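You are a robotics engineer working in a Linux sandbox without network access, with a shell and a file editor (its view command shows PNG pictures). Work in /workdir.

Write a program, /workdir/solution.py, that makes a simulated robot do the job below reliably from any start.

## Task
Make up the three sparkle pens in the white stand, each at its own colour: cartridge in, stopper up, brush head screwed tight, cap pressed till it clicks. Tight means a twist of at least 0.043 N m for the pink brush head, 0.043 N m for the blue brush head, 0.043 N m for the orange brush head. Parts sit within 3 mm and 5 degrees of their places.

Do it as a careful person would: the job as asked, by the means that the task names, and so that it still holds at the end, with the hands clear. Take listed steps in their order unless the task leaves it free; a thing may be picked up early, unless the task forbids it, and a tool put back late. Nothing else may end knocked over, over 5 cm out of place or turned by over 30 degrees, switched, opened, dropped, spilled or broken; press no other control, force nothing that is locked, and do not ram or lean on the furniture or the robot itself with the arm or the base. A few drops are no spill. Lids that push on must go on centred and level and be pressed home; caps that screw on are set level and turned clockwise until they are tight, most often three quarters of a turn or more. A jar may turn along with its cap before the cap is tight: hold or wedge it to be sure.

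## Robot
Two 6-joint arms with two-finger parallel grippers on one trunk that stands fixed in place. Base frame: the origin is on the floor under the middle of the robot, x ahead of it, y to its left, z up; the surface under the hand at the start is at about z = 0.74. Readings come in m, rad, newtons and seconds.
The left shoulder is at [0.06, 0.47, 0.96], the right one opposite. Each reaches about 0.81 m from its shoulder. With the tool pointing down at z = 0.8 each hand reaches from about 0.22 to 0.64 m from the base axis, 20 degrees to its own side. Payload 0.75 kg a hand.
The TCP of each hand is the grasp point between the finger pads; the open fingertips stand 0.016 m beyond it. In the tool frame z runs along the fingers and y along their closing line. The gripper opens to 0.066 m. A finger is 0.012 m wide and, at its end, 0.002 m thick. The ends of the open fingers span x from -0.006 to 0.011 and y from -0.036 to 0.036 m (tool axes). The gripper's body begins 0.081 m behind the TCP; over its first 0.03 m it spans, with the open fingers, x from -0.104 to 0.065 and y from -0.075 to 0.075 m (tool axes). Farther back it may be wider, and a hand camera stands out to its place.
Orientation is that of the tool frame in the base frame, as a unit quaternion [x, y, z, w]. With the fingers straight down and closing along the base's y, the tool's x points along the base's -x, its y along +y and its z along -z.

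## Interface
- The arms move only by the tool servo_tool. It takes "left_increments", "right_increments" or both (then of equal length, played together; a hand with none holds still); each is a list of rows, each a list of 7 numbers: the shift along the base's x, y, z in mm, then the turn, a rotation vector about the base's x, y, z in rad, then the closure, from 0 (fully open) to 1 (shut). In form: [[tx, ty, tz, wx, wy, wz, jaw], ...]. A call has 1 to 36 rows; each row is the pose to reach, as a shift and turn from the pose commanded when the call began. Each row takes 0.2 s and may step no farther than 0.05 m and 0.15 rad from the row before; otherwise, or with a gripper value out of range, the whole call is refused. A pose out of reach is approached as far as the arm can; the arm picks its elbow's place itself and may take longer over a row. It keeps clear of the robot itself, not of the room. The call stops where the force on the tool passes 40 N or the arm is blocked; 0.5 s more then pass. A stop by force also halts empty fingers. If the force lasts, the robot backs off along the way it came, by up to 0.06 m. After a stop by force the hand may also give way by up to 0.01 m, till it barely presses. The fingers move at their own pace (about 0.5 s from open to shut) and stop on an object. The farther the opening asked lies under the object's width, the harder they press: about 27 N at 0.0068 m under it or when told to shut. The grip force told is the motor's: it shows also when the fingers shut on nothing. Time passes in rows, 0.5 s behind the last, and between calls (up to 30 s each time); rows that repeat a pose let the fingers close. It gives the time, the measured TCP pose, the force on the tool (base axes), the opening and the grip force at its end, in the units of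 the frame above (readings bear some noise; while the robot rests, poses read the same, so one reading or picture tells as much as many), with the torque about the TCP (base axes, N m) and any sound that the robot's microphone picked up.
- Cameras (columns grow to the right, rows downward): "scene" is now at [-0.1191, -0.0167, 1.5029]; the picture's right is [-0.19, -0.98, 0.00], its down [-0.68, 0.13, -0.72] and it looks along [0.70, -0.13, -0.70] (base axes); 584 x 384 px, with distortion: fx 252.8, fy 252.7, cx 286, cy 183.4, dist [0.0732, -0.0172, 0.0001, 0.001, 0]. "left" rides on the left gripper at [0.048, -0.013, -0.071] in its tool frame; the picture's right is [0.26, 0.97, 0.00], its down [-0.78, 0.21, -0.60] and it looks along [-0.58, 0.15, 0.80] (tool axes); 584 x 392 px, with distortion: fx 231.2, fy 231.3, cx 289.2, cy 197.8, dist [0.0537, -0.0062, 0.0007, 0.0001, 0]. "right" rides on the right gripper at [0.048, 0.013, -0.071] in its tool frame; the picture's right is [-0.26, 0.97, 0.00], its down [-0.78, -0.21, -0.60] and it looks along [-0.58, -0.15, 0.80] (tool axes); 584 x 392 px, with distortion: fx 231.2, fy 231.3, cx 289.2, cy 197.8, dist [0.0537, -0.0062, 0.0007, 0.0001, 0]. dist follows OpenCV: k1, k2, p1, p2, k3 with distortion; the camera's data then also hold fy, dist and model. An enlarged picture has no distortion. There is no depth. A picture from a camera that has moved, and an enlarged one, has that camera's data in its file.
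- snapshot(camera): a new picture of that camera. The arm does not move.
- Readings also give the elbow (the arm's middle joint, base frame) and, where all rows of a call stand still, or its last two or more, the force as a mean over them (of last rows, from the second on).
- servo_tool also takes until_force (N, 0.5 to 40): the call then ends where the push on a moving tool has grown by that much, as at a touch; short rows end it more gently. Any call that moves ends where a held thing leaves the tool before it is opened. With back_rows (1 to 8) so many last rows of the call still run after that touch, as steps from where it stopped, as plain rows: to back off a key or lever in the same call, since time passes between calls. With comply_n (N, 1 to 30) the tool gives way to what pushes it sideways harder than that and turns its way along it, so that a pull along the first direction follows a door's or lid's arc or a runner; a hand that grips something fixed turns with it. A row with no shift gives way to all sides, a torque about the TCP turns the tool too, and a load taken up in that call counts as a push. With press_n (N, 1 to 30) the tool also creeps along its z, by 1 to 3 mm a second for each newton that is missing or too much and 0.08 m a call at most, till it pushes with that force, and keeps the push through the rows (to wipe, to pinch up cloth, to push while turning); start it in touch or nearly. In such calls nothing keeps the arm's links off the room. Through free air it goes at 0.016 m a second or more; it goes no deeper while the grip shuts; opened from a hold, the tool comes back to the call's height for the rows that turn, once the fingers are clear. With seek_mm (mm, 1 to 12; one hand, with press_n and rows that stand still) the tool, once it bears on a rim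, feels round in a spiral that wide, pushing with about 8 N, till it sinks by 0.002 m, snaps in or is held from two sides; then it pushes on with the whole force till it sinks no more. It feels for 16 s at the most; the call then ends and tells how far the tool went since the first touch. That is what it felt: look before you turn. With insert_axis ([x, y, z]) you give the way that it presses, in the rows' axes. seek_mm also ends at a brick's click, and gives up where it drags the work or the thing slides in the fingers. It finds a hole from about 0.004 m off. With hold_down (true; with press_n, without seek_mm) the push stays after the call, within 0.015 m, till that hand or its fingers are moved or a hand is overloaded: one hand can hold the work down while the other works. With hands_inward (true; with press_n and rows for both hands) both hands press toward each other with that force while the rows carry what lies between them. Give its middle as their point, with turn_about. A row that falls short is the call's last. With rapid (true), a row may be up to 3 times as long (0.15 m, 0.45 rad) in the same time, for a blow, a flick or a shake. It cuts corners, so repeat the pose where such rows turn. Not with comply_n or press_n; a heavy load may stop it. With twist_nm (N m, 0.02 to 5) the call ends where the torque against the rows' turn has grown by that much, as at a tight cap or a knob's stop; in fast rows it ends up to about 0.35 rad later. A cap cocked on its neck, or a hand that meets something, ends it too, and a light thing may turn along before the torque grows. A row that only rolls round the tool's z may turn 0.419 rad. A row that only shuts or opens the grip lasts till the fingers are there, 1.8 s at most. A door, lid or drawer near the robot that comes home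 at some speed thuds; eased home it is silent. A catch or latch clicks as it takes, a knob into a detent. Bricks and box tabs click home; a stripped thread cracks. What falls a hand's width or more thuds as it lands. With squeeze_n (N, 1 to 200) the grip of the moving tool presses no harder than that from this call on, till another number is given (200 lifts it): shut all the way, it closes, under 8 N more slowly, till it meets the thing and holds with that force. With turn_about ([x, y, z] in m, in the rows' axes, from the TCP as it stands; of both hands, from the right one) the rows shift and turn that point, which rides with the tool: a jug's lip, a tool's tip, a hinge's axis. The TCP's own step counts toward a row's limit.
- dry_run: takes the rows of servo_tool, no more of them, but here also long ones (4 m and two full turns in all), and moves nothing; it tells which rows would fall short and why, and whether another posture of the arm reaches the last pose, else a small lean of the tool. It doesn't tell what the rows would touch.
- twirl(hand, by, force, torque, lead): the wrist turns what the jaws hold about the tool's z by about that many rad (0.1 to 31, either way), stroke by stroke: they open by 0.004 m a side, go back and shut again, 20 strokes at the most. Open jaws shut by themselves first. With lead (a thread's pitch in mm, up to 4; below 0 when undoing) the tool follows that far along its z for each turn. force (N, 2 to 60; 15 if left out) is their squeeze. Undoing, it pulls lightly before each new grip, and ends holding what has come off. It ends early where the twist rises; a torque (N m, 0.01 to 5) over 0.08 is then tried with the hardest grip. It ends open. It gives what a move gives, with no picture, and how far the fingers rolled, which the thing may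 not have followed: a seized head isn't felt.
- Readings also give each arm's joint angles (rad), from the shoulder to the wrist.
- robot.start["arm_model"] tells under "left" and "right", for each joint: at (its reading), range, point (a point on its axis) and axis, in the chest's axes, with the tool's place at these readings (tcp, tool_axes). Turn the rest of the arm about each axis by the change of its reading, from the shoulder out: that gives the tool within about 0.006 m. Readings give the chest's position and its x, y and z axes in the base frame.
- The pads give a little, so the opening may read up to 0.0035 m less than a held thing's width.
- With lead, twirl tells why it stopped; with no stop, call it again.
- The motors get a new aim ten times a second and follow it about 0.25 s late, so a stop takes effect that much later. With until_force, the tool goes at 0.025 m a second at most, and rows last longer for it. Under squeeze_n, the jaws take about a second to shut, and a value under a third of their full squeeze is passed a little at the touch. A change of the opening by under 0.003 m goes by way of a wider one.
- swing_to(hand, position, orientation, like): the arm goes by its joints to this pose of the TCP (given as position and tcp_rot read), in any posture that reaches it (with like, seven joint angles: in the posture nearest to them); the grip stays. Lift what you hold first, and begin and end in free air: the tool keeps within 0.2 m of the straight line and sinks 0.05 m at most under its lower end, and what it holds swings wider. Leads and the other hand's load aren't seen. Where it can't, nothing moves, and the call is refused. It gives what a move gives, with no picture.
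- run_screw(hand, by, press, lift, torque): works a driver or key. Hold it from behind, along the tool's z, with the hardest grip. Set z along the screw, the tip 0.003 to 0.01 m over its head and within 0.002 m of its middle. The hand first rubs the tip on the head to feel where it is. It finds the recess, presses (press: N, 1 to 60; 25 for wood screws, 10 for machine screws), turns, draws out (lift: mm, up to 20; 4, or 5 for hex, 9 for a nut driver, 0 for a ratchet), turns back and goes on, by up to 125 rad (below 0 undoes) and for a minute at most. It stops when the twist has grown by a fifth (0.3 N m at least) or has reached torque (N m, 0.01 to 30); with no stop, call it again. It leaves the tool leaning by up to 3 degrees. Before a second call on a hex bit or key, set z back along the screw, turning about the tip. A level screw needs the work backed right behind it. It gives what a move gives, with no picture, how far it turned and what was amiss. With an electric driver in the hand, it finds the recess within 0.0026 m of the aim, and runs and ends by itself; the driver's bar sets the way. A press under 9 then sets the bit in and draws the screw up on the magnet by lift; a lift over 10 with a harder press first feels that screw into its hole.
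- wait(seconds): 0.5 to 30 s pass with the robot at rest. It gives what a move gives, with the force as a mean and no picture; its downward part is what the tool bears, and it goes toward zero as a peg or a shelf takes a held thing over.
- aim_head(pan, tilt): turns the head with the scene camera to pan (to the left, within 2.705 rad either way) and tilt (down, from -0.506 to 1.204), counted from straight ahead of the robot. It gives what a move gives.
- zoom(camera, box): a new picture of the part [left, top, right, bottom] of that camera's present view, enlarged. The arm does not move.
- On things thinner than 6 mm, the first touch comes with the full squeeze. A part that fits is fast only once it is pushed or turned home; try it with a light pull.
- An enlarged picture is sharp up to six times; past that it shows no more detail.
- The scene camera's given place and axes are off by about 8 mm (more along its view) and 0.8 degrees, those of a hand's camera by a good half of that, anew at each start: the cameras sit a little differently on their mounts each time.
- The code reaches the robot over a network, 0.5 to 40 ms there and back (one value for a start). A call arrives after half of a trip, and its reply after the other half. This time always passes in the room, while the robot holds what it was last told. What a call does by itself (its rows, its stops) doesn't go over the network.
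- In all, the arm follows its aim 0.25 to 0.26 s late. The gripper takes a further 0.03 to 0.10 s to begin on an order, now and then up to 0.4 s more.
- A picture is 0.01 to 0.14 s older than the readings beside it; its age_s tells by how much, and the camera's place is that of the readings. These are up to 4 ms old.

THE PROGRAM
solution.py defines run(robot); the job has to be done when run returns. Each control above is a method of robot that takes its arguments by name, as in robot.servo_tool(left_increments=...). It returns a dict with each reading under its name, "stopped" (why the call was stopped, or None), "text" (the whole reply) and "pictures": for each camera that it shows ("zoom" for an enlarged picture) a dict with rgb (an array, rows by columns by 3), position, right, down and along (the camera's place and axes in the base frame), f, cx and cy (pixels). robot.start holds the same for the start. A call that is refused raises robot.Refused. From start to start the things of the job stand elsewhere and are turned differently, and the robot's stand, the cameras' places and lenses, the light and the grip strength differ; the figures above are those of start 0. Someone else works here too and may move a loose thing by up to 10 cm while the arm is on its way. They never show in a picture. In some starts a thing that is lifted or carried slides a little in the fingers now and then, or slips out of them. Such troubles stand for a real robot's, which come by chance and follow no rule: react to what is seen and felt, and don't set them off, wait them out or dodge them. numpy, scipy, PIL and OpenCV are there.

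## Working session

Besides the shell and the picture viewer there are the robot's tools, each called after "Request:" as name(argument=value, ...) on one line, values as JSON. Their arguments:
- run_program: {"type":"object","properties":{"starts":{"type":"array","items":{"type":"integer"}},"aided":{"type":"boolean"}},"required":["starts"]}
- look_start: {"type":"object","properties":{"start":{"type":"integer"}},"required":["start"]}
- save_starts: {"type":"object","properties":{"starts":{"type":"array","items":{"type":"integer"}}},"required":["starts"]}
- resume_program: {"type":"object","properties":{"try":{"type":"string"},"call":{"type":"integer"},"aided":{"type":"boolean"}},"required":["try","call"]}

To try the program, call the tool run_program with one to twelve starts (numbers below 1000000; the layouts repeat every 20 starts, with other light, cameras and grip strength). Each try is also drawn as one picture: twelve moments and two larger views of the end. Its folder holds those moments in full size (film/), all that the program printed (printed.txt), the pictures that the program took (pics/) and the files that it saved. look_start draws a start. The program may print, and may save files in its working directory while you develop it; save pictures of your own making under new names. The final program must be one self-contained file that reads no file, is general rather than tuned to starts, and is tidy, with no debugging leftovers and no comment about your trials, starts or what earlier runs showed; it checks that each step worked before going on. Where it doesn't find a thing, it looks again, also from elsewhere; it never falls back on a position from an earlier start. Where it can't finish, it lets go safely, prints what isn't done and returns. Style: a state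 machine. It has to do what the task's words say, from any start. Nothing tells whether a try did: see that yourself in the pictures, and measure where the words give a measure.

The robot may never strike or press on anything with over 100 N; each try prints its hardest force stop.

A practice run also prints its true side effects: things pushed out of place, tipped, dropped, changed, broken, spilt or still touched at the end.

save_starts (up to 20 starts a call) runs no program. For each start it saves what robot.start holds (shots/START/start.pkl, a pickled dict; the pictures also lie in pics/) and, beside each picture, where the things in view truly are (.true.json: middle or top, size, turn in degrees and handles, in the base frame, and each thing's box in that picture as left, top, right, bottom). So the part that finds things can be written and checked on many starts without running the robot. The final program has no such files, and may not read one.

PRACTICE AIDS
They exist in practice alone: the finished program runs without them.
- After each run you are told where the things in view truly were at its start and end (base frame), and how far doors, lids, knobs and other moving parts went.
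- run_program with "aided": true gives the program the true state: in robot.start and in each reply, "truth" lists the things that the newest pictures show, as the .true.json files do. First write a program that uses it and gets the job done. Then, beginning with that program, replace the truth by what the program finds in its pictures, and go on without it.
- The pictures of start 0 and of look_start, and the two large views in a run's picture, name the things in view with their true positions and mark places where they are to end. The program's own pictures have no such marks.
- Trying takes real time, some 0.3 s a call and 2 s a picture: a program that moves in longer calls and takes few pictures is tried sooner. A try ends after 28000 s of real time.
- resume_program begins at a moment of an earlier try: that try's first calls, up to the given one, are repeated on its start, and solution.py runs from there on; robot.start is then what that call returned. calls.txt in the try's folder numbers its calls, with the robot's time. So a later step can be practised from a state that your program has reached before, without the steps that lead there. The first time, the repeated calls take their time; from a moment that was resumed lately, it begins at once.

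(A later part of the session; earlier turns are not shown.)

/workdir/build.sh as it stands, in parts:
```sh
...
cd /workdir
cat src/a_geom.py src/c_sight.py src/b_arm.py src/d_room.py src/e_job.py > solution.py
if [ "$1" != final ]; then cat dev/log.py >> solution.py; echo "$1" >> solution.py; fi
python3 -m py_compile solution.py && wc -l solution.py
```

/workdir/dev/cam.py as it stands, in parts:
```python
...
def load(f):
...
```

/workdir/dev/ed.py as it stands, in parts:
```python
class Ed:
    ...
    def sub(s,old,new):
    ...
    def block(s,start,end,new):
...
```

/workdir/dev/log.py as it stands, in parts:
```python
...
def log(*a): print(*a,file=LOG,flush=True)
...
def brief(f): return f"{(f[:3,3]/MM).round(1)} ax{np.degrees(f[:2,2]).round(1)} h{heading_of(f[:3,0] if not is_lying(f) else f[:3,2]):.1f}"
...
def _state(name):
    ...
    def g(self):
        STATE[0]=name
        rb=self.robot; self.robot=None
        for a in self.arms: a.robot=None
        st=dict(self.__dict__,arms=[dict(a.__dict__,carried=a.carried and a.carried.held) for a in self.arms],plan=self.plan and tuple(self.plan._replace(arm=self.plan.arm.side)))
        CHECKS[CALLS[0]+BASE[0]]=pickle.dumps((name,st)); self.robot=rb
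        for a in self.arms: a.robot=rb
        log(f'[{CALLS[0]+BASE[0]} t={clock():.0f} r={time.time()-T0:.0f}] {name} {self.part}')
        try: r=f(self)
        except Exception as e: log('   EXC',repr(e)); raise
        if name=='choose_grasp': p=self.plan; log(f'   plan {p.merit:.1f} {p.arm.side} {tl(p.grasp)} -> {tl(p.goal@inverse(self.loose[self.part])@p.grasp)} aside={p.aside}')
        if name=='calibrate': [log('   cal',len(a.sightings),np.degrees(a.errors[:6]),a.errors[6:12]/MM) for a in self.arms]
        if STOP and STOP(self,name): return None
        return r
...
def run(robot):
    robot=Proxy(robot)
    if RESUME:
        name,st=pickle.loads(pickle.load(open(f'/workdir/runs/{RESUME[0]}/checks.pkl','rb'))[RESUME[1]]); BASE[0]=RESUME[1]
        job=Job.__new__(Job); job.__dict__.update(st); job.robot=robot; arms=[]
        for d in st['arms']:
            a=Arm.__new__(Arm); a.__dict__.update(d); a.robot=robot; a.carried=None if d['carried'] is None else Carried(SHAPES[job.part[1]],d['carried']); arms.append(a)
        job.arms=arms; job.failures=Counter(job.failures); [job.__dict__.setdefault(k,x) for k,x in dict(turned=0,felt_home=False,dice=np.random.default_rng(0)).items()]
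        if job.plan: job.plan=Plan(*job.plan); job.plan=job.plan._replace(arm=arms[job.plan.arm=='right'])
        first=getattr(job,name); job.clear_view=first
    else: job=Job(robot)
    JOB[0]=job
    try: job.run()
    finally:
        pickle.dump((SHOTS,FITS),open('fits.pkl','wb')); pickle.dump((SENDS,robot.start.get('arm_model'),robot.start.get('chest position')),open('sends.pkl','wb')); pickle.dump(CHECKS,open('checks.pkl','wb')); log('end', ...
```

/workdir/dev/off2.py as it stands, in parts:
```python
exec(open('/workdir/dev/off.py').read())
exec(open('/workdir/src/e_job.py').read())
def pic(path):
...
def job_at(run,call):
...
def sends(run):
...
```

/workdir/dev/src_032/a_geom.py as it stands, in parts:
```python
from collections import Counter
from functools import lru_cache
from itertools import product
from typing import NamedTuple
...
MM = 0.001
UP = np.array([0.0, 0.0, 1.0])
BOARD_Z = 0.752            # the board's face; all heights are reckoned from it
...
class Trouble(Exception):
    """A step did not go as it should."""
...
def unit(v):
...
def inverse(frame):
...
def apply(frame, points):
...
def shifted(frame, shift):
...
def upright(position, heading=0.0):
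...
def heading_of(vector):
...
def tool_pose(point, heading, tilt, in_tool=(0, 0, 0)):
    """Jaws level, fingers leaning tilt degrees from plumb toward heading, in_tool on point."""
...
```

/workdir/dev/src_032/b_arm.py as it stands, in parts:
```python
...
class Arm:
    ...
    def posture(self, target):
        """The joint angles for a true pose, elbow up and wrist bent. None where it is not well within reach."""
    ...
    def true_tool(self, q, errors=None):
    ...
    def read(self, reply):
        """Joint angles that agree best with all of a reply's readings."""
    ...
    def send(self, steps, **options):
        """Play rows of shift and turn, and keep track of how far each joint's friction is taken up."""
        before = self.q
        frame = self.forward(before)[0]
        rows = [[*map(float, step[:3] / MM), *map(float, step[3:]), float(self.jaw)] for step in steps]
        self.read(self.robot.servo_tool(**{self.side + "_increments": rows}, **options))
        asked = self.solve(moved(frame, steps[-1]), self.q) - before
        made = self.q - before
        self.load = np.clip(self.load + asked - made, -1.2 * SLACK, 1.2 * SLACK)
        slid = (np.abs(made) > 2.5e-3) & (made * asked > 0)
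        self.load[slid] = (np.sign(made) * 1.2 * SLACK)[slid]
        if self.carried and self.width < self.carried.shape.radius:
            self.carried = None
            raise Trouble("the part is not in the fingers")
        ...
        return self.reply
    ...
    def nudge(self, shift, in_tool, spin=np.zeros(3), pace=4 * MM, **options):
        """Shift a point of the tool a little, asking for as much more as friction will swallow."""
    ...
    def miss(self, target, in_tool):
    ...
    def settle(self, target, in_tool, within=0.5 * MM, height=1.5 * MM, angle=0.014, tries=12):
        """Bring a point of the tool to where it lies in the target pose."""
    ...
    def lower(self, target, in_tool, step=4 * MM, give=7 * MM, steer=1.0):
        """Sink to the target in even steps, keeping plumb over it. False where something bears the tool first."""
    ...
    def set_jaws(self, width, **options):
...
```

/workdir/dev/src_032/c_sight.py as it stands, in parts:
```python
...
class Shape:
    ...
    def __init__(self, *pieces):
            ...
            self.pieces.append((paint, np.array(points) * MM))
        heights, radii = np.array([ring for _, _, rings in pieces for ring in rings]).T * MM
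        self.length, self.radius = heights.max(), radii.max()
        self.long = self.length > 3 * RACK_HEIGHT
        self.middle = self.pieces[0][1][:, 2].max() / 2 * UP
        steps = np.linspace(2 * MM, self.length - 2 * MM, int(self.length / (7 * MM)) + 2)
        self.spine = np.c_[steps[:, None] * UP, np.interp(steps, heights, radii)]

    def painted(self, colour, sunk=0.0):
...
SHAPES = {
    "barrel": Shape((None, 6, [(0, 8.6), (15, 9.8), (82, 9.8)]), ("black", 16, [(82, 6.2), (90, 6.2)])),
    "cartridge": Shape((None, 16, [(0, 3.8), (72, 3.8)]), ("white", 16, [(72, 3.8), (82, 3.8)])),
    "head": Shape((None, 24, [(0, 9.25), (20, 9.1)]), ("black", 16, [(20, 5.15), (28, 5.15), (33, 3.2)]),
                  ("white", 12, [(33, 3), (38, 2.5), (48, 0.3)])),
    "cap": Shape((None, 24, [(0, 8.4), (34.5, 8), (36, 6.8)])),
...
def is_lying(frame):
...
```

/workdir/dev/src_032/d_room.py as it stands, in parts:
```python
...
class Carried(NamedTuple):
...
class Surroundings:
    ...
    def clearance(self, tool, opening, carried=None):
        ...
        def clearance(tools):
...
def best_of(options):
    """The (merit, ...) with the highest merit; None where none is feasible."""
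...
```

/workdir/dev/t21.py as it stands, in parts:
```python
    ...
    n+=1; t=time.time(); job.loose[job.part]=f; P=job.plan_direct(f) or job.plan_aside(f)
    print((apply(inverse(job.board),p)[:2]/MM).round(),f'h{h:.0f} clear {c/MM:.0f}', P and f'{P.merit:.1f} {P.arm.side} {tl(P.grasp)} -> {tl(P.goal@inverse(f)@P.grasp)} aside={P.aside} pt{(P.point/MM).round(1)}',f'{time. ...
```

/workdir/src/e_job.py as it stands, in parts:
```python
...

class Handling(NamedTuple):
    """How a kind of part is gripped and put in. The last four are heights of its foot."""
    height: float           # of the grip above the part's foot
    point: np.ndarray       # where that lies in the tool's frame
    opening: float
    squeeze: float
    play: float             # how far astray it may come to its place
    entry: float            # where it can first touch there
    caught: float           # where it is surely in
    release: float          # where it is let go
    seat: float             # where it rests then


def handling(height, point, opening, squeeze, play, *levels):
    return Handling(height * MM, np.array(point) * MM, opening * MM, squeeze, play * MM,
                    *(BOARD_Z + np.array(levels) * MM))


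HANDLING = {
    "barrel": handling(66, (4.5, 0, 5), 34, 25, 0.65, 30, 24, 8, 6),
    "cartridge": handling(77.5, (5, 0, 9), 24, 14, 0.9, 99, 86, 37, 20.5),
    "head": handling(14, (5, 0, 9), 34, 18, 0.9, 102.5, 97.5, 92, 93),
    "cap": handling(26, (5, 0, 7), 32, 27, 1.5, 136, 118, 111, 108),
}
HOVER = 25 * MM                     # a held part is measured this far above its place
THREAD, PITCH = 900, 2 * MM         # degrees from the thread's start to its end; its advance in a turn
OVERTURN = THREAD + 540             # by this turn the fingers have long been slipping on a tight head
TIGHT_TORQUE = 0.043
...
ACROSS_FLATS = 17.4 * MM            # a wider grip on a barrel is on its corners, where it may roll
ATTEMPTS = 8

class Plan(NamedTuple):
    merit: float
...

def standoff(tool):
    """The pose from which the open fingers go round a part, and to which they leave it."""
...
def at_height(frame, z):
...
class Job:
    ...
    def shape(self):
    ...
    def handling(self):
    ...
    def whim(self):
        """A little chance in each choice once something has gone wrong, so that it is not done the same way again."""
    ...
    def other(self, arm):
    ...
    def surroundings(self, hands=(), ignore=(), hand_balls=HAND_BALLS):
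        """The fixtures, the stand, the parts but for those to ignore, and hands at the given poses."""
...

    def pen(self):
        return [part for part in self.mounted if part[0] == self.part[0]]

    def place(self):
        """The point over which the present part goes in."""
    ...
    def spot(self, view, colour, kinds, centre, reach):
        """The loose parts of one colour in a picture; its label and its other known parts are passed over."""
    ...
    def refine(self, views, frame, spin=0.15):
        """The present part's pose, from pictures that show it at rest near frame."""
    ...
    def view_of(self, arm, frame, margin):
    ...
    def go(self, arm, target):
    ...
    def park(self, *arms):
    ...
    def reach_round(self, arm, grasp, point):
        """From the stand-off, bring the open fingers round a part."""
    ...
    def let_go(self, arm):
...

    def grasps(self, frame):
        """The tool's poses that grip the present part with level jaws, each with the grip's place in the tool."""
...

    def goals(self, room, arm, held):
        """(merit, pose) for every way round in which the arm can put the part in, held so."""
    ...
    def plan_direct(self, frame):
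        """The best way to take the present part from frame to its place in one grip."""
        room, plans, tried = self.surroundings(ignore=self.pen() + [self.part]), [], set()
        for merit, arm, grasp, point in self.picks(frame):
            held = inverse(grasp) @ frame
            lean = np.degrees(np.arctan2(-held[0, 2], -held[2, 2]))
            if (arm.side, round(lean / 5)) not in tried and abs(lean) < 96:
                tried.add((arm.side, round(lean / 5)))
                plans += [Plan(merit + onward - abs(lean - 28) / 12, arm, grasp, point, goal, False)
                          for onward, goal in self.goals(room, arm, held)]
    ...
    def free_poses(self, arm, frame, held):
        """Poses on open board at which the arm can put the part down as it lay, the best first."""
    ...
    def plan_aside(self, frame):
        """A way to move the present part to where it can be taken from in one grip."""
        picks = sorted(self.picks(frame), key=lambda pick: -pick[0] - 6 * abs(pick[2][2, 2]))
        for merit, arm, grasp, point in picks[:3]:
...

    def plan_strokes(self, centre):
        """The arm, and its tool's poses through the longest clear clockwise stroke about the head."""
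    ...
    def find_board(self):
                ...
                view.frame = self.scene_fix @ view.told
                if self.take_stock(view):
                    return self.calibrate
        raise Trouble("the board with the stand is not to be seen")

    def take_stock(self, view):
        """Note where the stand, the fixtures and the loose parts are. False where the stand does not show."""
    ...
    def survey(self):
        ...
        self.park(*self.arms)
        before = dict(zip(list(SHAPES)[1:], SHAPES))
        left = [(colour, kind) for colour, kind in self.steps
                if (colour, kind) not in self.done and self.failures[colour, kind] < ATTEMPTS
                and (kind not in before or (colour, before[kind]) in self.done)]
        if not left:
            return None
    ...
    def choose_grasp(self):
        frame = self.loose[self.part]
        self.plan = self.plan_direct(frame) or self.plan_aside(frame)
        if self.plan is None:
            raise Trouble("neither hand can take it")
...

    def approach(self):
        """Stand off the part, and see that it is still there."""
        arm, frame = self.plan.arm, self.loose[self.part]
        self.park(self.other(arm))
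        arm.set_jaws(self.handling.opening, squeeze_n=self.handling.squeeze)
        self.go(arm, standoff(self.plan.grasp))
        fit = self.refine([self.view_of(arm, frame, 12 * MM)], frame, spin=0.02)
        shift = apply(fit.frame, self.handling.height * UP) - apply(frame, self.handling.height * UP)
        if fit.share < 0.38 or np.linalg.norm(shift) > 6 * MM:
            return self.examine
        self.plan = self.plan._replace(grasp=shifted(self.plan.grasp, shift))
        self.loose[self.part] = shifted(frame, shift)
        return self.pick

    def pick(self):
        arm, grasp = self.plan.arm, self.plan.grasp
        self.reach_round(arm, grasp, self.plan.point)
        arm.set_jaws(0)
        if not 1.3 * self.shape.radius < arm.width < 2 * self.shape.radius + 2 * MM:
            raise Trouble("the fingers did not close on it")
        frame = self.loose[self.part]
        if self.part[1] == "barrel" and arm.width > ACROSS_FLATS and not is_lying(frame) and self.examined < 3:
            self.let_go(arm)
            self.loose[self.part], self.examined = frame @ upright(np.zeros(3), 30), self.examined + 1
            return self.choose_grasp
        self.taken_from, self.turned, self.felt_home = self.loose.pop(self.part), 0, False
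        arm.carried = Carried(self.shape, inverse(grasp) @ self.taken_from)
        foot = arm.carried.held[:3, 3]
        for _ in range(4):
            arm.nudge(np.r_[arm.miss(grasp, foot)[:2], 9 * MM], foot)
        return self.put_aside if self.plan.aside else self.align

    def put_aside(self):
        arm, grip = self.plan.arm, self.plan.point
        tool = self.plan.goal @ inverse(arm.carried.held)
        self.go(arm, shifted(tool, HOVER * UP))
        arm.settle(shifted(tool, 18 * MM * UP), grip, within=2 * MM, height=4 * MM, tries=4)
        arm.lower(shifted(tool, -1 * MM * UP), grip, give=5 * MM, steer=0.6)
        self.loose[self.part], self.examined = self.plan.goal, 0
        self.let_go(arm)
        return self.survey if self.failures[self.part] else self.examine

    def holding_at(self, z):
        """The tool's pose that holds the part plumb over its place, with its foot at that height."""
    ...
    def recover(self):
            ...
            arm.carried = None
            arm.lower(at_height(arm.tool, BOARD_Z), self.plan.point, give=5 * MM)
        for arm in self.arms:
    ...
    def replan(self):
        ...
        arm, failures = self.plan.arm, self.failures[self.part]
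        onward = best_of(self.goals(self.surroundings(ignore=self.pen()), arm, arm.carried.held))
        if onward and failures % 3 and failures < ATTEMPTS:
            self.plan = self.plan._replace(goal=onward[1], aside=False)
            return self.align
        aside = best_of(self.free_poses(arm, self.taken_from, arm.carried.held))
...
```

```bash
cd /workdir && cat > dev/t22.py <<'EOF'
exec(open('/workdir/dev/off2.py').read())
run='033_start31'; J=pickle.load(open(f'/workdir/runs/{run}/checks.pkl','rb'))
c=[c for c in sorted(J) if pickle.loads(J[c])[0]=='examine'][0]
job=job_at(run,c); job.part=('blue','head'); f=job.loose[job.part]; print(c,f[:3,3]/MM,job.stand[:3,3]/MM); room=job.surroundings(ignore=[job.part]); how=job.handling
H=range(-90,91,10)
for height,opening,pt in ((14,34,(5,0,9)),(14,26,(5,0,9)),(17,28,(5,0,13)),(24,22,(5,0,13))):
 print('height',height,'opening',opening)
 for tilt in range(0,71,5):
    row=''
    for h in H:
        g=tool_pose(apply(f,height*MM*UP),h,tilt,np.array(pt)*MM); tools=[g,standoff(g),shifted(g,35*MM*UP)]
        ok=[all(arm.posture(t) is not None for t in tools) for arm in job.arms]; cl=min(room.clearance(t,opening*MM) for t in tools)
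        row+=f'{cl/MM:4.0f}{"L" if ok[0] else " "}{"R" if ok[1] else " "}'
    print(f'{tilt:3d}',row)
 print('   ',''.join(f'{h:4d}  ' for h in H))
for arm in job.arms: print(arm.points.round(3), np.linalg.norm(arm.points[2]-arm.points[1]), np.linalg.norm(arm.points[4]-arm.points[2]), np.linalg.norm(arm.home[:3,3]-arm.points[4]), arm.limits.T)
EOF
python3 dev/t22.py
```

```text
53 [557.55  32.15 752.  ] [494.8   71.94 782.  ]
height 14 opening 34
  0    0    -1    -1    -0    -1     0     2     3     6    10     6     3     1     1    -1    -2    -1    -1     0  
  5    0    -1    -2    -1    -2    -0     1     2     5     9     5     2     0     0    -1    -2    -1    -1     0  
 10   -0    -2    -2    -2    -2    -0     0     1     4     7     4     1    -1    -1    -1    -3    -2    -1    -0  
 15   -0    -2    -2    -3    -3    -1    -1     0     2     6     3     1    -2    -2    -2    -3    -3    -1    -0  
 20   -1    -2    -3    -4    -3    -2    -2    -1     1     4     1    -0    -2    -3    -3    -3    -4    -3    -1  
 25   -2    -3    -4    -5    -3L   -4L   -4L   -2    -0     2    -0    -2    -3    -4    -4    -4    -4    -3    -1  
 30   -2    -4    -5L   -5L   -5L   -6L   -5L   -3L   -2L   -0    -2    -3    -5    -5    -5    -4    -4    -4    -2  
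 35   -2    -4L   -5L   -6L   -7L   -6L   -6L   -6L   -6L   -4    -5    -6    -5    -7    -7    -6    -5    -4    -3  
 40   -4    -5L   -6L   -7L   -7L   -7L   -7L   -7L   -9L   -7L   -8    -7    -7    -7 R  -8 R  -7    -5    -5    -3  
 45   -4    -6L   -9L   -8L   -9   -10   -10   -10L   -9L  -10L   -9    -9    -9 R -10    -9    -7 R  -9    -6    -5  
 50   -5    -8L  -10L  -11L  -11   -10   -10   -10L  -11L  -10L  -11   -11    -9 R -10   -11   -10   -10 R  -6    -5  
 55   -8   -11L  -13L  -15L  -15   -15   -13   -12L  -12L  -10L  -12   -11 R -10   -11   -11   -11   -10 R  -8    -5  
 60  -12   -14L  -16L  -18L  -18   -17   -17L  -15L  -12L  -10L  -12   -12   -13   -11   -12   -12   -11 R  -9    -6  
 65  -25   -16L  -18L  -18L  -18L  -17   -17L  -18L  -13L  -13   -13   -13   -13 R -13   -13   -12 R -11    -9    -7  
 70  -25   -18   -19L  -19L  -18L  -18   -19L  -19L  -19L  -18   -19   -18   -19 R -18   -18 R -15 R -15   -15   -15  
     -90   -80   -70   -60   -50   -40   -30   -20   -10     0    10    20    30    40    50    60    70    80    90  
height 14 opening 26
  0    4     3     1     1     2     2     2     4     7    10     7     5     3     1     2     1     1     2     4  
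  5    4     2     0     0     2     1     1     4     6     9     6     4     3     0     1     1     1     2     4  
 10    3     1    -0     0     1    -0     1     3     5     7     4     3     2     0    -0     1     1     1     3  
 15    3     1    -0    -0    -1    -1     1     2     3     6     3     1     1    -0    -1    -0     0     1     3  
 20    3     0    -1    -1    -2    -2    -0     0     2     4     1    -0    -1    -1    -2    -2    -0     1     3  
 25    2    -0    -1    -2    -3L   -2L   -2L   -1    -0     2     0    -2    -2    -2    -2    -3    -2    -0     2  
 30    1    -1    -2L   -3L   -4L   -3L   -3L   -3L   -2L   -0    -2    -3    -4    -3    -3    -4    -3    -2     1  
 35    1    -2L   -4L   -5L   -5L   -6L   -6L   -6L   -6L   -4    -5    -6    -6    -6    -5    -4    -4    -2     0  
 40   -1    -3L   -5L   -7L   -8L   -9L   -9L   -8L   -6L   -6L   -7    -8    -9    -9 R  -8 R  -7    -5    -3    -0  
 45   -2    -5L   -7L   -8L  -10    -9    -9    -8L   -7L   -8L   -7    -8    -9 R  -9    -9    -9 R  -7    -5    -1  
 50   -4    -8L  -10L   -9L  -11   -10   -11    -9L  -10L  -10L   -9    -9   -10 R -10   -10    -9   -10 R  -6    -1  
 55   -6   -11L  -13L  -15L  -15   -15   -13   -12L  -12L  -11L  -12   -12 R -10   -11   -11   -10   -11 R  -8    -2  
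 60  -12   -14L  -16L  -18L  -18   -17   -17L  -15L  -12L  -11L  -12   -12   -13   -11   -11   -10   -11 R  -8    -2  
 65  -25   -16L  -18L  -18L  -18L  -17   -17L  -18L  -13L  -13   -13   -13   -13 R -13   -13   -12 R -11    -8    -7  
 70  -25   -18   -19L  -19L  -18L  -18   -19L  -19L  -19L  -18   -19   -18   -19 R -18   -18 R -15 R -15   -15   -15  
     -90   -80   -70   -60   -50   -40   -30   -20   -10     0    10    20    30    40    50    60    70    80    90  
height 17 opening 28
  0    5     4     3     3     3     5     5     7     9    13     9     6     4     4     4     2     3     4     5  
  5    5     3     3     2     3     4     4     6     8    12     8     6     4     3     4     2     2     4     5  
 10    5     3     3     1     2     3     4     5     7    11     8     6     3     3     3     2     2     3     5  
 15    4     3     2     1     2     2     3     4     6     9     7     5     3     2     2     2     1     2     4  
 20    4     2     1     0     2     1     2     3     6     8     5     4     3     1     1     1     1     2     4  
 25    3     1    -0     0L    1L    0L    1L    2L    4     6     4     2     1     0     0     1     1     1     3  
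 30    3     0    -0L   -0L   -1L   -1L   -0L    1L    2L    4     2     1    -0    -1    -1    -0     0     1     3  
 35    2     0L   -1L   -2L   -2L   -2L   -2L   -2L   -1L    1L   -1    -2    -2    -2    -3    -2    -0     1     2  
 40    1    -0L   -1L   -2L   -4L   -5L   -5L   -5L   -4L   -3L   -4    -5    -5 R  -4 R  -3 R  -3 R  -2    -1     1  
 45    1    -2L   -5L   -6L   -7    -8    -8    -7L   -6L   -6L   -6    -8    -8 R  -8    -7    -6 R  -5 R  -2    -0  
 50   -1    -4L   -7L   -8L   -9    -8    -9    -8L   -7L   -8L   -7    -8 R  -8 R  -8    -8    -9    -7 R  -3    -1  
 55   -4    -9L  -10L  -11L  -11   -11   -10   -10L  -10L  -10L  -10   -10 R -10   -10   -10    -9   -10 R  -5    -1  
 60  -10   -13L  -15L  -16L  -16   -16   -16L  -11L  -12L  -12L  -13   -11 R -11 R -11   -10    -9   -11 R  -7    -1  
 65  -25   -15L  -17L  -17L  -18L  -17   -16L  -13L  -12L  -12L  -13   -11 R -11 R -11   -10   -10 R -11 R  -7    -5  
 70  -25   -15L  -17L  -18L  -18L  -17   -17L  -15L  -15L  -15   -15   -15   -16 R -15   -15 R -11 R -13   -13   -11  
     -90   -80   -70   -60   -50   -40   -30   -20   -10     0    10    20    30    40    50    60    70    80    90  
height 24 opening 22
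  0   10     8     7     6     8     8     8    10    12    16    13    11     9     7     8     7     7     8    10  
  5   10     8     7     6     7     8     8     9    12    16    13    11     8     7     8     7     6     8     9  
 10    9     8     7     6     7     7     8     9    11    15    12    10     8     7     7     6     6     7     9  
 15    9     8     6     5     7     7     7     9    11    14    11    10     8     6     7     6     6     7     9  
 20    9     7     6     5     6     6     7     8    10    13    10     9     7     6     6     6     5     6     8  
 25    8     7     5     5L    6L    6L    6L    8L    9    12     9     8     7     5     6     6     5     6     8  
 30    7     6     5L    4L    5L    4L    4L    6L    8L   10     7     6     5     4     5     5     5     5     7  
 35    7     5L    4L    4L    3L    3L    4L    4L    5L    7L    5     4     3     2     3     4     4     5     7  
 40    6     4L    3L    2L    1L    2L    1L    1L    2L    3L    2     1     1 R   2 R   1 R   2 R   4     5     6  
 45    5     4L    2L    1L   -0    -1    -1    -1L   -1L    0L   -1    -1 R  -1 R  -1 R  -0 R   1 R   2 R   4     5  
 50    4     1L   -1L   -3L   -3    -4    -4    -4L   -4L   -3L   -4    -4 R  -4 R  -4    -3    -3    -1 R   2     4  
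 55    2    -5L   -6L   -6L   -6    -6    -6    -6L   -7L   -6L   -6    -6 R  -6    -7    -6    -5    -4 R   1     3  
 60   -5   -11L  -13L  -12L  -13   -13   -12L   -9L  -12L  -10L  -11    -9 R  -9    -9    -8    -9    -7 R  -1     2  
 65  -21   -15L  -17L  -16L  -18L  -17   -16L  -11L  -12L  -12L  -12   -11 R -10 R -11   -11   -11 R  -7 R  -3     1  
 70  -25   -16L  -17L  -17L  -18L  -17   -16L  -13L  -12L  -12L  -13   -11 R -11 R -11   -11 R -12 R  -8 R  -9    -8  
     -90   -80   -70   -60   -50   -40   -30   -20   -10     0    10    20    30    40    50    60    70    80    90  
[[0.06 0.47 0.91]
 [0.06 0.47 0.96]
 [0.11 0.43 1.26]
 [0.27 0.3  1.27]
 [0.34 0.24 1.27]
 [0.34 0.24 1.17]] 0.30584769085281643 0.30003288153134156 0.1997340481740657 [[-3.05 -1.82  0.03 -3.05 -1.83 -3.05]
 [ 3.05  1.22  3.11  3.05  2.2   3.05]]
[[ 0.06 -0.47  0.91]
 [ 0.06 -0.47  0.96]
 [ 0.15 -0.3   1.2 ]
 [ 0.24 -0.13  1.24]
 [ 0.29 -0.04  1.26]
 [ 0.28 -0.04  1.15]] 0.30587347057239206 0.29996751490786466 0.1997501939923964 [[-3.05 -1.82  0.03 -3.05 -1.83 -3.05]
 [ 3.05  1.22  3.11  3.05  2.2   3.05]]
```

```bash
cd /workdir && cat > dev/t25.py <<'EOF'
exec(open('/workdir/dev/off2.py').read())
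np.set_printoptions(precision=1,suppress=True,linewidth=200)
from collections import defaultdict
R=defaultdict(list)
for run in sorted(os.path.basename(p) for p in glob.glob('/workdir/runs/'+sys.argv[1]+'_*')):
    J={c:pickle.loads(b) for c,b in pickle.load(open(f'/workdir/runs/{run}/checks.pkl','rb')).items()}; S=sends(run); C=sorted(J)
    for a,b,c in zip(C,C[1:],C[2:]):
        if (J[a][0],J[b][0],J[c][0])!=('pick','align','insert'): continue
        jb,jc=job_at(run,b),job_at(run,c); arm=jb.plan.arm
        if is_lying(jb.taken_from): continue
        k=[i for i,d in enumerate(S) if a<d['call']<=b and d['who'][0]=='set_jaws'][0]; d=S[k]
        t0,t1=arm.true_tool(d['q']),arm.true_tool(d['q2']); g=jb.plan.grasp; p=jb.plan.point; h=jb.handling.height*UP
        true_held=jc.plan.arm.carried.held; seen=apply(g,apply(true_held,h))-apply(g,p)
        m0,m1=apply(t0,p)-apply(g,p),apply(t1,p)-apply(g,p); fw=unit(g[:3,2]*[1,1,0]); B=np.array([fw,np.cross(UP,fw),UP])
        lean=np.degrees(np.arctan2((g@true_held)[:3,2]@fw,(g@true_held)[2,2]))
        R[jb.part[1],arm.side].append(np.r_[B@m0,B@m1,B@seen,B@(seen+m1),lean*MM]/MM)
for k,v in sorted(R.items()): v=np.array(v); print(k,len(v),'\n  miss before shut',v[:,:3].mean(0),v[:,:3].std(0),'after',v[:,3:6].mean(0),v[:,3:6].std(0),'seen',v[:,6:9].mean(0),v[:,6:9].std(0),'unexplained',v[:,9:12].mean(0),v[:,9:12].std(0),'max',v[:,11].max().round(1),'lean',v[:,12].mean().round(1),v[:,12].std().round(1))
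EOF
python3 dev/t25.py '03[23]'
```

```text
('barrel', 'left') 53 
  miss before shut [ 0.1 -0.1 -0.3] [0.5 0.6 0.6] after [ 0.1 -0.1 -0.8] [0.7 0.8 0.8] seen [0.4 0.2 1.8] [0.8 0.2 1.1] unexplained [0.5 0.1 1. ] [0.7 0.8 0.8] max 3.0 lean 0.1 0.8
('barrel', 'right') 1 
  miss before shut [0.2 0.8 0.3] [0. 0. 0.] after [0.1 0.7 0. ] [0. 0. 0.] seen [0.7 0.3 0.6] [0. 0. 0.] unexplained [0.7 1.  0.7] [0. 0. 0.] max 0.7 lean 1.4 0.0
('cap', 'left') 10 
  miss before shut [-0.1  0.2  0. ] [0.4 0.6 0.8] after [ 0.7  0.1 -0.1] [1.4 0.6 1.1] seen [-0.4  0.3  0. ] [0.8 0.2 1.2] unexplained [ 0.4  0.4 -0. ] [0.9 0.6 0.9] max 1.2 lean 0.7 0.7
('cap', 'right') 42 
  miss before shut [ 0.   0.1 -0.2] [0.5 0.4 0.5] after [ 0.2  0.2 -0.8] [1.  0.7 0.8] seen [ 0.7 -0.1  0.8] [0.8 0.3 1.1] unexplained [ 0.9  0.1 -0. ] [0.8 0.8 0.7] max 1.9 lean 0.2 0.7
('cartridge', 'left') 44 
  miss before shut [ 0.2 -0.  -0.2] [0.5 0.5 0.5] after [ 0.2 -0.1 -1.4] [0.7 0.6 0.7] seen [-0.8  0.1  3.1] [1.1 0.3 1.2] unexplained [-0.5  0.   1.7] [1.  0.7 1. ] max 3.3 lean -0.3 1.0
('cartridge', 'right') 10 
  miss before shut [-0.1  0.1 -0.7] [0.6 0.5 0.7] after [-0.1  0.4 -1.6] [1.  0.4 1.4] seen [0.5 0.5 2.8] [1.3 0.3 1.4] unexplained [0.4 0.8 1.3] [1.1 0.6 0.3] max 1.8 lean -0.1 1.8
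('head', 'left') 1 
  miss before shut [-0.1 -0.9 -0.9] [0. 0. 0.] after [ 0.8 -1.   0.4] [0. 0. 0.] seen [-1.8 -0.   1.2] [0. 0. 0.] unexplained [-1.  -1.1  1.6] [0. 0. 0.] max 1.6 lean 0.7 0.0
('head', 'right') 51 
  miss before shut [-0.1  0.1 -0.3] [0.5 0.6 0.7] after [ 0.2  0.2 -1.1] [1.  1.2 1. ] seen [0.3 0.1 1.9] [1.2 0.3 1.4] unexplained [0.5 0.2 0.8] [0.8 1.1 1. ] max 4.8 lean 0.0 1.0
```

```bash
cd /workdir && cp -r src dev/src_033 && python3 - <<'EOF'
exec(open('dev/ed.py').read())
with Ed('src/a_geom.py') as e:
    e.sub('from collections import Counter\n','from collections import Counter\nfrom copy import copy\n')
with Ed('src/c_sight.py') as e:
    e.sub('''        heights, radii = np.array([ring for _, _, rings in pieces for ring in rings]).T * MM
        self.length, self.radius = heights.max(), radii.max()
''','''        self.profile = np.array([ring for _, _, rings in pieces for ring in rings]).T * MM
        self.length, self.radius = self.profile.max(1)
''')
    e.sub('''np.interp(steps, heights, radii)]
''','''self.radius_at(steps)]

    def radius_at(self, height):
        return np.interp(height, *self.profile)
''')
with Ed('src/b_arm.py') as e:
    e.sub('self.width < self.carried.shape.radius:','self.width < 3 * MM:')
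with Ed('src/e_job.py') as e:
    e.block('class Handling(NamedTuple):','HOVER = ','''class Handling(NamedTuple):
    """How a kind of part is gripped and put in. The last four are heights of its foot."""
    height: float           # of the grip above the part's foot
    high: float             # of a grip with the fingertips, for tight spots
    point: np.ndarray       # where the grip lies in the tool's frame
    opening: float
    squeeze: float
    play: float             # how far astray it may come to its place
    entry: float            # where it can first touch there
    caught: float           # where it is surely in
    release: float          # where it is let go
    seat: float             # where it rests then


def handling(height, high, point, opening, squeeze, play, *levels):
    return Handling(height * MM, high * MM, np.array(point) * MM, opening * MM, squeeze, play * MM,
                    *(BOARD_Z + np.array(levels) * MM))


HANDLING = {
    "barrel": handling(66, 78, (4.5, 0, 5), 34, 25, 0.65, 30, 24, 8, 6),
    "cartridge": handling(77.5, 80, (5, 0, 9), 24, 14, 0.9, 99, 86, 37, 20.5),
    "head": handling(14, 29.5, (5, 0, 9), 34, 18, 0.9, 102.5, 97.5, 92, 93),
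    "cap": handling(26, 34, (5, 0, 7), 32, 27, 1.5, 136, 118, 111, 108),
}
FINGERTIP = np.array([7.5, 0, 13]) * MM
''')
    e.block('class Plan(NamedTuple):','def standoff','''class Grip(NamedTuple):
    tool: np.ndarray
    point: np.ndarray       # where the part's axis is gripped, in the tool's frame
    opening: float
    radius: float           # of the part there


class Plan(NamedTuple):
    merit: float
    arm: Arm
    grip: Grip
    goal: np.ndarray        # the part's pose where it is let go
    aside: bool             # the goal is only a better place to take it from


''')
    e.sub('''    def pen(self):
''','''    def due(self, part):
        """Whether the part that comes before this one in its pen is in place."""
        before = dict(zip(list(SHAPES)[1:], SHAPES)).get(part[1])
        return before is None or (part[0], before) in self.done

    def foreseen(self):
        """The job as it will be when all three pens stand with their heads on."""
        later = copy(self)
        later.mounted = {(colour, kind): at_height(upright(apply(self.stand, socket)), HANDLING[kind].seat)
                         for colour, socket in self.sockets.items() for kind in ("barrel", "head")}
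        return later

    def pen(self):
''')
    e.block('    def grasps(self, frame):','    def goals(','''    def grips(self, frame, makeshift):
        """The grips with level jaws on the present part. A makeshift one only serves to move it out of a tight spot."""
        how, lying = self.handling, is_lying(frame)
        holds = [(how.height, how.point, how.opening, self.shape.radius)]
        if makeshift:
            for height in np.linspace(7 * MM, how.height, 4 if self.shape.long else 2) if lying else [how.high]:
                radius = self.shape.radius_at(height - 4 * MM * (not lying))
                holds.append((height, how.point if lying else FINGERTIP, 2 * radius + 10 * MM, radius))
        for height, point, opening, radius in holds:
            if lying:
                ways = product(heading_of(frame[:3, 2]) + np.array([0, 180]), range(-40, 51, 5))
            else:
                step = 60 if self.part[1] == "barrel" else 15
                ways = product(heading_of(frame[:3, 0]) + np.arange(0, 360, step), range(15, 51, 5))
            for heading, tilt in ways:
                if lying:
                    lean = np.radians(abs(tilt))
                    depth = (0.72 * self.shape.radius - 5 * MM * np.sin(lean)) / np.cos(lean)
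                    point = np.array([how.point[0], 0, max(how.point[2], 17 * MM - depth)])
                yield Grip(tool_pose(apply(frame, height * UP), heading, tilt, point), point, opening, radius)

    def picks(self, frame, makeshift=False):
        """(merit, arm, grip) for every way to pick the present part up, the best first."""
        room, options = self.surroundings(ignore=[self.part]), []
        for arm, grip in product(self.arms, list(self.grips(frame, makeshift))):
            tools = [grip.tool, standoff(grip.tool), shifted(grip.tool, 35 * MM * UP)]
            merit = room.merit(arm, tools, grip.opening) - 2 * (grip.opening < self.handling.opening)
            options.append((merit + self.whim(), arm, grip))
        return sorted((option for option in options if np.isfinite(option[0])), key=lambda option: -option[0])

    def shut_in(self, part):
        """Whether the pens, once they stand, will keep the hands from a small part that can be taken now."""
        frame, now = self.loose[part], copy(self)
        if SHAPES[part[1]].long or self.failures[part] > 3 or np.linalg.norm((frame - self.stand)[:3, 3]) > 0.16:
            return False
        now.part = part
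        present, later = [max((pick[0] for pick in job.picks(frame, True)), default=-np.inf)
                          for job in (now, now.foreseen())]
        return later < min(5, present - 2)

''')
    e.sub('''        for merit, arm, grasp, point in self.picks(frame):
            held = inverse(grasp) @ frame
''','''        for merit, arm, grip in self.picks(frame):
            held = inverse(grip.tool) @ frame
''')
    e.sub('abs(lean - 28) / 12, arm, grasp, point, goal, False)','abs(lean - 28) / 12, arm, grip, goal, False)')
    e.block('        picks = sorted(self.picks(frame), key','    def plan_strokes','''        picks = sorted(self.picks(frame, True), key=lambda pick: -pick[0] - 6 * abs(pick[2].tool[2, 2]))
        then = self if self.due(self.part) else self.foreseen()
        for _, arm, grip in picks[:3]:
            plans = []
            for _, goal in self.free_poses(arm, frame, inverse(grip.tool) @ frame)[:24]:
                onward = then.plan_direct(goal)
                if onward:
                    plans.append(Plan(onward.merit, arm, grip, goal, True))
            if plans:
                return best_of(plans)
        return None

''')
    e.sub('''        before = dict(zip(list(SHAPES)[1:], SHAPES))
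        left = [(colour, kind) for colour, kind in self.steps
                if (colour, kind) not in self.done and self.failures[colour, kind] < ATTEMPTS
                and (kind not in before or (colour, before[kind]) in self.done)]
''','''        left = [part for part in self.steps if part not in self.done and self.due(part) and self.failures[part] < ATTEMPTS]
''')
    e.sub('''        self.take_stock(view)
        if self.part not in self.loose or''','''        self.take_stock(view)
        if self.part[1] == "barrel":
            self.part = next(filter(self.shut_in, self.loose), self.part)
        if self.part not in self.loose or''')
    e.sub('''        self.plan = self.plan_direct(frame) or self.plan_aside(frame)
''','''        self.plan = self.due(self.part) and self.plan_direct(frame) or self.plan_aside(frame)
''')
    e.block('    def approach(self):','    def holding_at','''    def approach(self):
        """Stand off the part, and see that it is still there."""
        arm, grip, frame = self.plan.arm, self.plan.grip, self.loose[self.part]
        self.park(self.other(arm))
        arm.set_jaws(grip.opening, squeeze_n=self.handling.squeeze)
        self.go(arm, standoff(grip.tool))
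        fit = self.refine([self.view_of(arm, frame, 12 * MM)], frame, spin=0.02)
        point = apply(grip.tool, grip.point)
        shift = apply(fit.frame @ inverse(frame), point) - point
        if fit.share < 0.38 or np.linalg.norm(shift) > 6 * MM:
            return self.examine
        self.plan = self.plan._replace(grip=grip._replace(tool=shifted(grip.tool, shift)))
        self.loose[self.part] = shifted(frame, shift)
        return self.pick

    def pick(self):
        arm, grip, frame = self.plan.arm, self.plan.grip, self.loose[self.part]
        self.reach_round(arm, grip.tool, grip.point)
        arm.set_jaws(0)
        if not 1.3 * grip.radius < arm.width < 2 * grip.radius + 2 * MM:
            raise Trouble("the fingers did not close on it")
        if self.part[1] == "barrel" and arm.width > ACROSS_FLATS and not is_lying(frame) and self.examined < 3:
            self.let_go(arm)
            self.loose[self.part], self.examined = frame @ upright(np.zeros(3), 30), self.examined + 1
            return self.choose_grasp
        self.taken_from, self.turned, self.felt_home = self.loose.pop(self.part), 0, False
        arm.carried = Carried(self.shape, inverse(grip.tool) @ frame)
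        foot = arm.carried.held[:3, 3]
        for _ in range(4):
            arm.nudge(np.r_[arm.miss(grip.tool, foot)[:2], 9 * MM], foot)
        return self.put_aside if self.plan.aside else self.align

    def put_aside(self):
        arm, point = self.plan.arm, self.plan.grip.point
        tool = self.plan.goal @ inverse(arm.carried.held)
        self.go(arm, shifted(tool, HOVER * UP))
        arm.settle(shifted(tool, 18 * MM * UP), point, within=2 * MM, height=4 * MM, tries=4)
        arm.lower(shifted(tool, -1 * MM * UP), point, give=5 * MM, steer=0.6)
        self.loose[self.part], self.examined = self.plan.goal, 0
        self.let_go(arm)
        return self.examine if self.due(self.part) and not self.failures[self.part] else self.survey

''')
    e.sub('self.plan.point, give','self.plan.grip.point, give')
    e.sub('''        if onward and failures % 3 and failures < ATTEMPTS:
            self.plan = self.plan._replace(goal=onward[1], aside=False)
''','''        if onward and failures % 3 and failures < ATTEMPTS:
            self.plan = self.plan._replace(goal=onward[1])
''')
    e.sub('''        onward = best_of(self.goals(self.surroundings(ignore=self.pen()), arm, arm.carried.held))
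''','''        onward = not self.plan.aside and best_of(self.goals(self.surroundings(ignore=self.pen()), arm, arm.carried.held))
''')
with Ed('dev/log.py') as e:
    e.sub("{tl(p.grasp)} -> {tl(p.goal@inverse(self.loose[self.part])@p.grasp)} aside={p.aside}","{tl(p.grip.tool)} -> {tl(p.goal@inverse(self.loose[self.part])@p.grip.tool)} aside={p.aside} open{p.grip.opening/MM:.0f} goal {brief(p.goal)}")
    e.sub("tuple(self.plan._replace(arm=self.plan.arm.side))","tuple(self.plan._replace(arm=self.plan.arm.side,grip=tuple(self.plan.grip)))")
    e.sub("job.plan._replace(arm=arms[job.plan.arm=='right'])","job.plan._replace(arm=arms[job.plan.arm=='right'],grip=Grip(*job.plan.grip))")
with Ed('dev/off2.py') as e:
    e.sub("    if job.plan: job.plan=Plan(*job.plan); job.plan=job.plan._replace(arm=arms[job.plan.arm=='right'])","""    if job.plan:
        p=job.plan
        if len(p)==6: p=(p[0],p[1],(p[2],p[3],0.03,0.009),p[4],p[5])
        job.plan=Plan(*p); job.plan=job.plan._replace(arm=arms[job.plan.arm=='right'],grip=Grip(*p[2]))""")
EOF
python3 dev/lint.py; sed -i 's/P\.grasp/P.grip.tool/g; s/P\.point/P.grip.point/g; s/aside={P.aside}/aside={P.aside} o{P.grip.opening*1e3:.0f}/' dev/t21.py
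cat > dev/t26.py <<'EOF'
exec(open('/workdir/dev/off2.py').read())
import time
def tl(t): return f"h{heading_of(np.cross(t[:3,1],UP)):.0f} t{np.degrees(np.arccos(-t[2,2]))*np.sign(np.cross(t[:3,1],UP)@t[:3,2]):.0f}"
run='033_start31'; J=pickle.load(open(f'/workdir/runs/{run}/checks.pkl','rb'))
c=[c for c in sorted(J) if pickle.loads(J[c])[0]=='examine'][0]; job=job_at(run,c); t=time.time()
print([(p,job.shut_in(p)) for p in job.loose],time.time()-t)
job.part=('blue','head'); f=job.loose[job.part]; print([(round(m,1),a.side,tl(g.tool)) for m,a,g in job.picks(f,True)[:8]])
P=job.plan_aside(f); print(P.merit,tl(P.grip.tool),P.goal[:3,3],time.time()-t)
EOF
(python3 dev/t26.py > /tmp/c.txt 2>&1; python3 dev/t21.py 032_start22 barrel 24 > /tmp/a.txt 2>&1) & python3 dev/t21.py 032_start22 cartridge 24 > /tmp/b.txt 2>&1; wait; cat /tmp/c.txt; grep -E "None|True|Err" /tmp/a.txt; echo;  grep -E "None|True|Err" /tmp/b.txt
```

```text
undefined set()
attrs set()
unused {'__init__', '_'}
long [(428, 121), (465, 122), (1090, 122), (1297, 121), (1343, 123), (1392, 124), (1408, 121), (1485, 125), (1661, 121)]
[(('pink', 'barrel'), False), (('pink', 'cap'), False), (('pink', 'head'), False), (('pink', 'cartridge'), False), (('blue', 'barrel'), False), (('blue', 'cap'), False), (('blue', 'head'), True), (('blue', 'cartridge'), False), (('orange', 'barrel'), False), (('orange', 'cap'), np.False_), (('orange', 'cartridge'), False), (('orange', 'head'), False)] 6.685318231582642
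[(np.float64(11.3), 'left', 'h-15 t30'), (np.float64(11.0), 'left', 'h-30 t30'), (np.float64(10.8), 'left', 'h0 t35'), (np.float64(10.7), 'left', 'h-30 t25'), (np.float64(10.5), 'left', 'h-45 t30'), (np.float64(10.4), 'left', 'h-15 t35'), (np.float64(10.3), 'left', 'h-45 t25'), (np.float64(10.0), 'left', 'h-60 t30')]
28.757711728171042 h-15 t30 [ 0.36 -0.02  0.75] 51.07862210273743
[  3. 278.] h-128 clear 14 23.5 left h52 t-5 -> h52 t-5 aside=True o28 pt[ 4.5  0.  10.4] 10.6s
[-13. -90.] h-35 clear 12 23.2 right h-35 t0 -> h55 t-0 aside=True o28 pt[4.5 0.  9.9] 9.9s
[-123.  139.] h127 clear 3 23.6 left h-53 t-5 -> h37 t-5 aside=True o34 pt[ 4.5  0.  10.4] 9.2s
[-99. 219.] h66 clear 4 21.4 left h66 t45 -> h36 t45 aside=True o28 pt[ 4.5  0.  12. ] 4.1s
[-80. 138.] h110 clear 2 22.7 left h-70 t-10 -> h-130 t-10 aside=True o28 pt[ 4.5  0.  10.7] 5.7s
[139. -41.] h-88 clear 10 None 0.2s
[-109.  -59.] h-78 clear 34 22.3 right h102 t0 -> h-18 t0 aside=True o34 pt[4.5 0.  9.9] 7.6s
[ 73. 119.] h150 clear 1 22.4 left h-30 t10 -> h0 t10 aside=True o28 pt[ 4.5  0.  10.7] 6.7s
[130.  31.] h-74 clear 9 22.2 left h-74 t25 -> h46 t25 aside=True o28 pt[ 4.5  0.  11.5] 4.5s
[ 97. -94.] h84 clear 9 21.2 right h-96 t-15 -> h-36 t-15 aside=True o30 pt[ 4.5  0.  11. ] 4.8s

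[-123.  139.] h127 clear 7 21.7 left h-53 t0 -> h-113 t0 aside=True o18 pt[ 5.   0.  14.3] 22.6s
[-99. 219.] h66 clear 9 21.8 left h-114 t0 -> h-114 tnan aside=True o18 pt[ 5.   0.  14.3] 21.2s
[139. -41.] h-88 clear 15 None 0.2s
[-38.  52.] h-48 clear 17 22.1 left h-48 t10 -> h-78 t10 aside=True o18 pt[ 5.   0.  15.1] 13.7s
[-52.  -9.] h28 clear 22 21.6 right h28 t30 -> h148 t30 aside=True o24 pt[ 5.   0.  16.7] 14.3s
[130.  31.] h-74 clear 14 21.5 left h-74 t45 -> h-74 t45 aside=True o18 pt[ 5.   0.  18.1] 8.8s
[ 97. -94.] h84 clear 15 21.1 right h-96 t-20 -> h-36 t-20 aside=True o18 pt[ 5.   0.  15.9] 10.7s
```

```bash
cd /workdir; ls; cat build.sh; wc -l src/*.py; python3 dev/lint.py
```

```text
__pycache__
build.sh
dev
mont.py
pics
runs
shots
solution.py
src
start0
t1.py
t2.py
t3.py
t4.py
t5.py
t6.py
t7.py
t8.py
tab.py
v
#!/bin/bash
# usage: build.sh [python lines appended to the dev harness] ; build.sh final
cd /workdir
cat src/a_geom.py src/c_sight.py src/b_arm.py src/d_room.py src/e_job.py > solution.py
if [ "$1" != final ]; then cat dev/log.py >> solution.py; echo "$1" >> solution.py; fi
python3 -m py_compile solution.py && wc -l solution.py
  283 src/a_geom.py
  237 src/b_arm.py
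  315 src/c_sight.py
  104 src/d_room.py
  734 src/e_job.py
 1673 total
undefined set()
attrs set()
unused {'__init__', '_'}
long [(428, 121), (465, 122), (1090, 122), (1297, 121), (1343, 123), (1392, 124), (1408, 121), (1485, 125), (1661, 121)]
```

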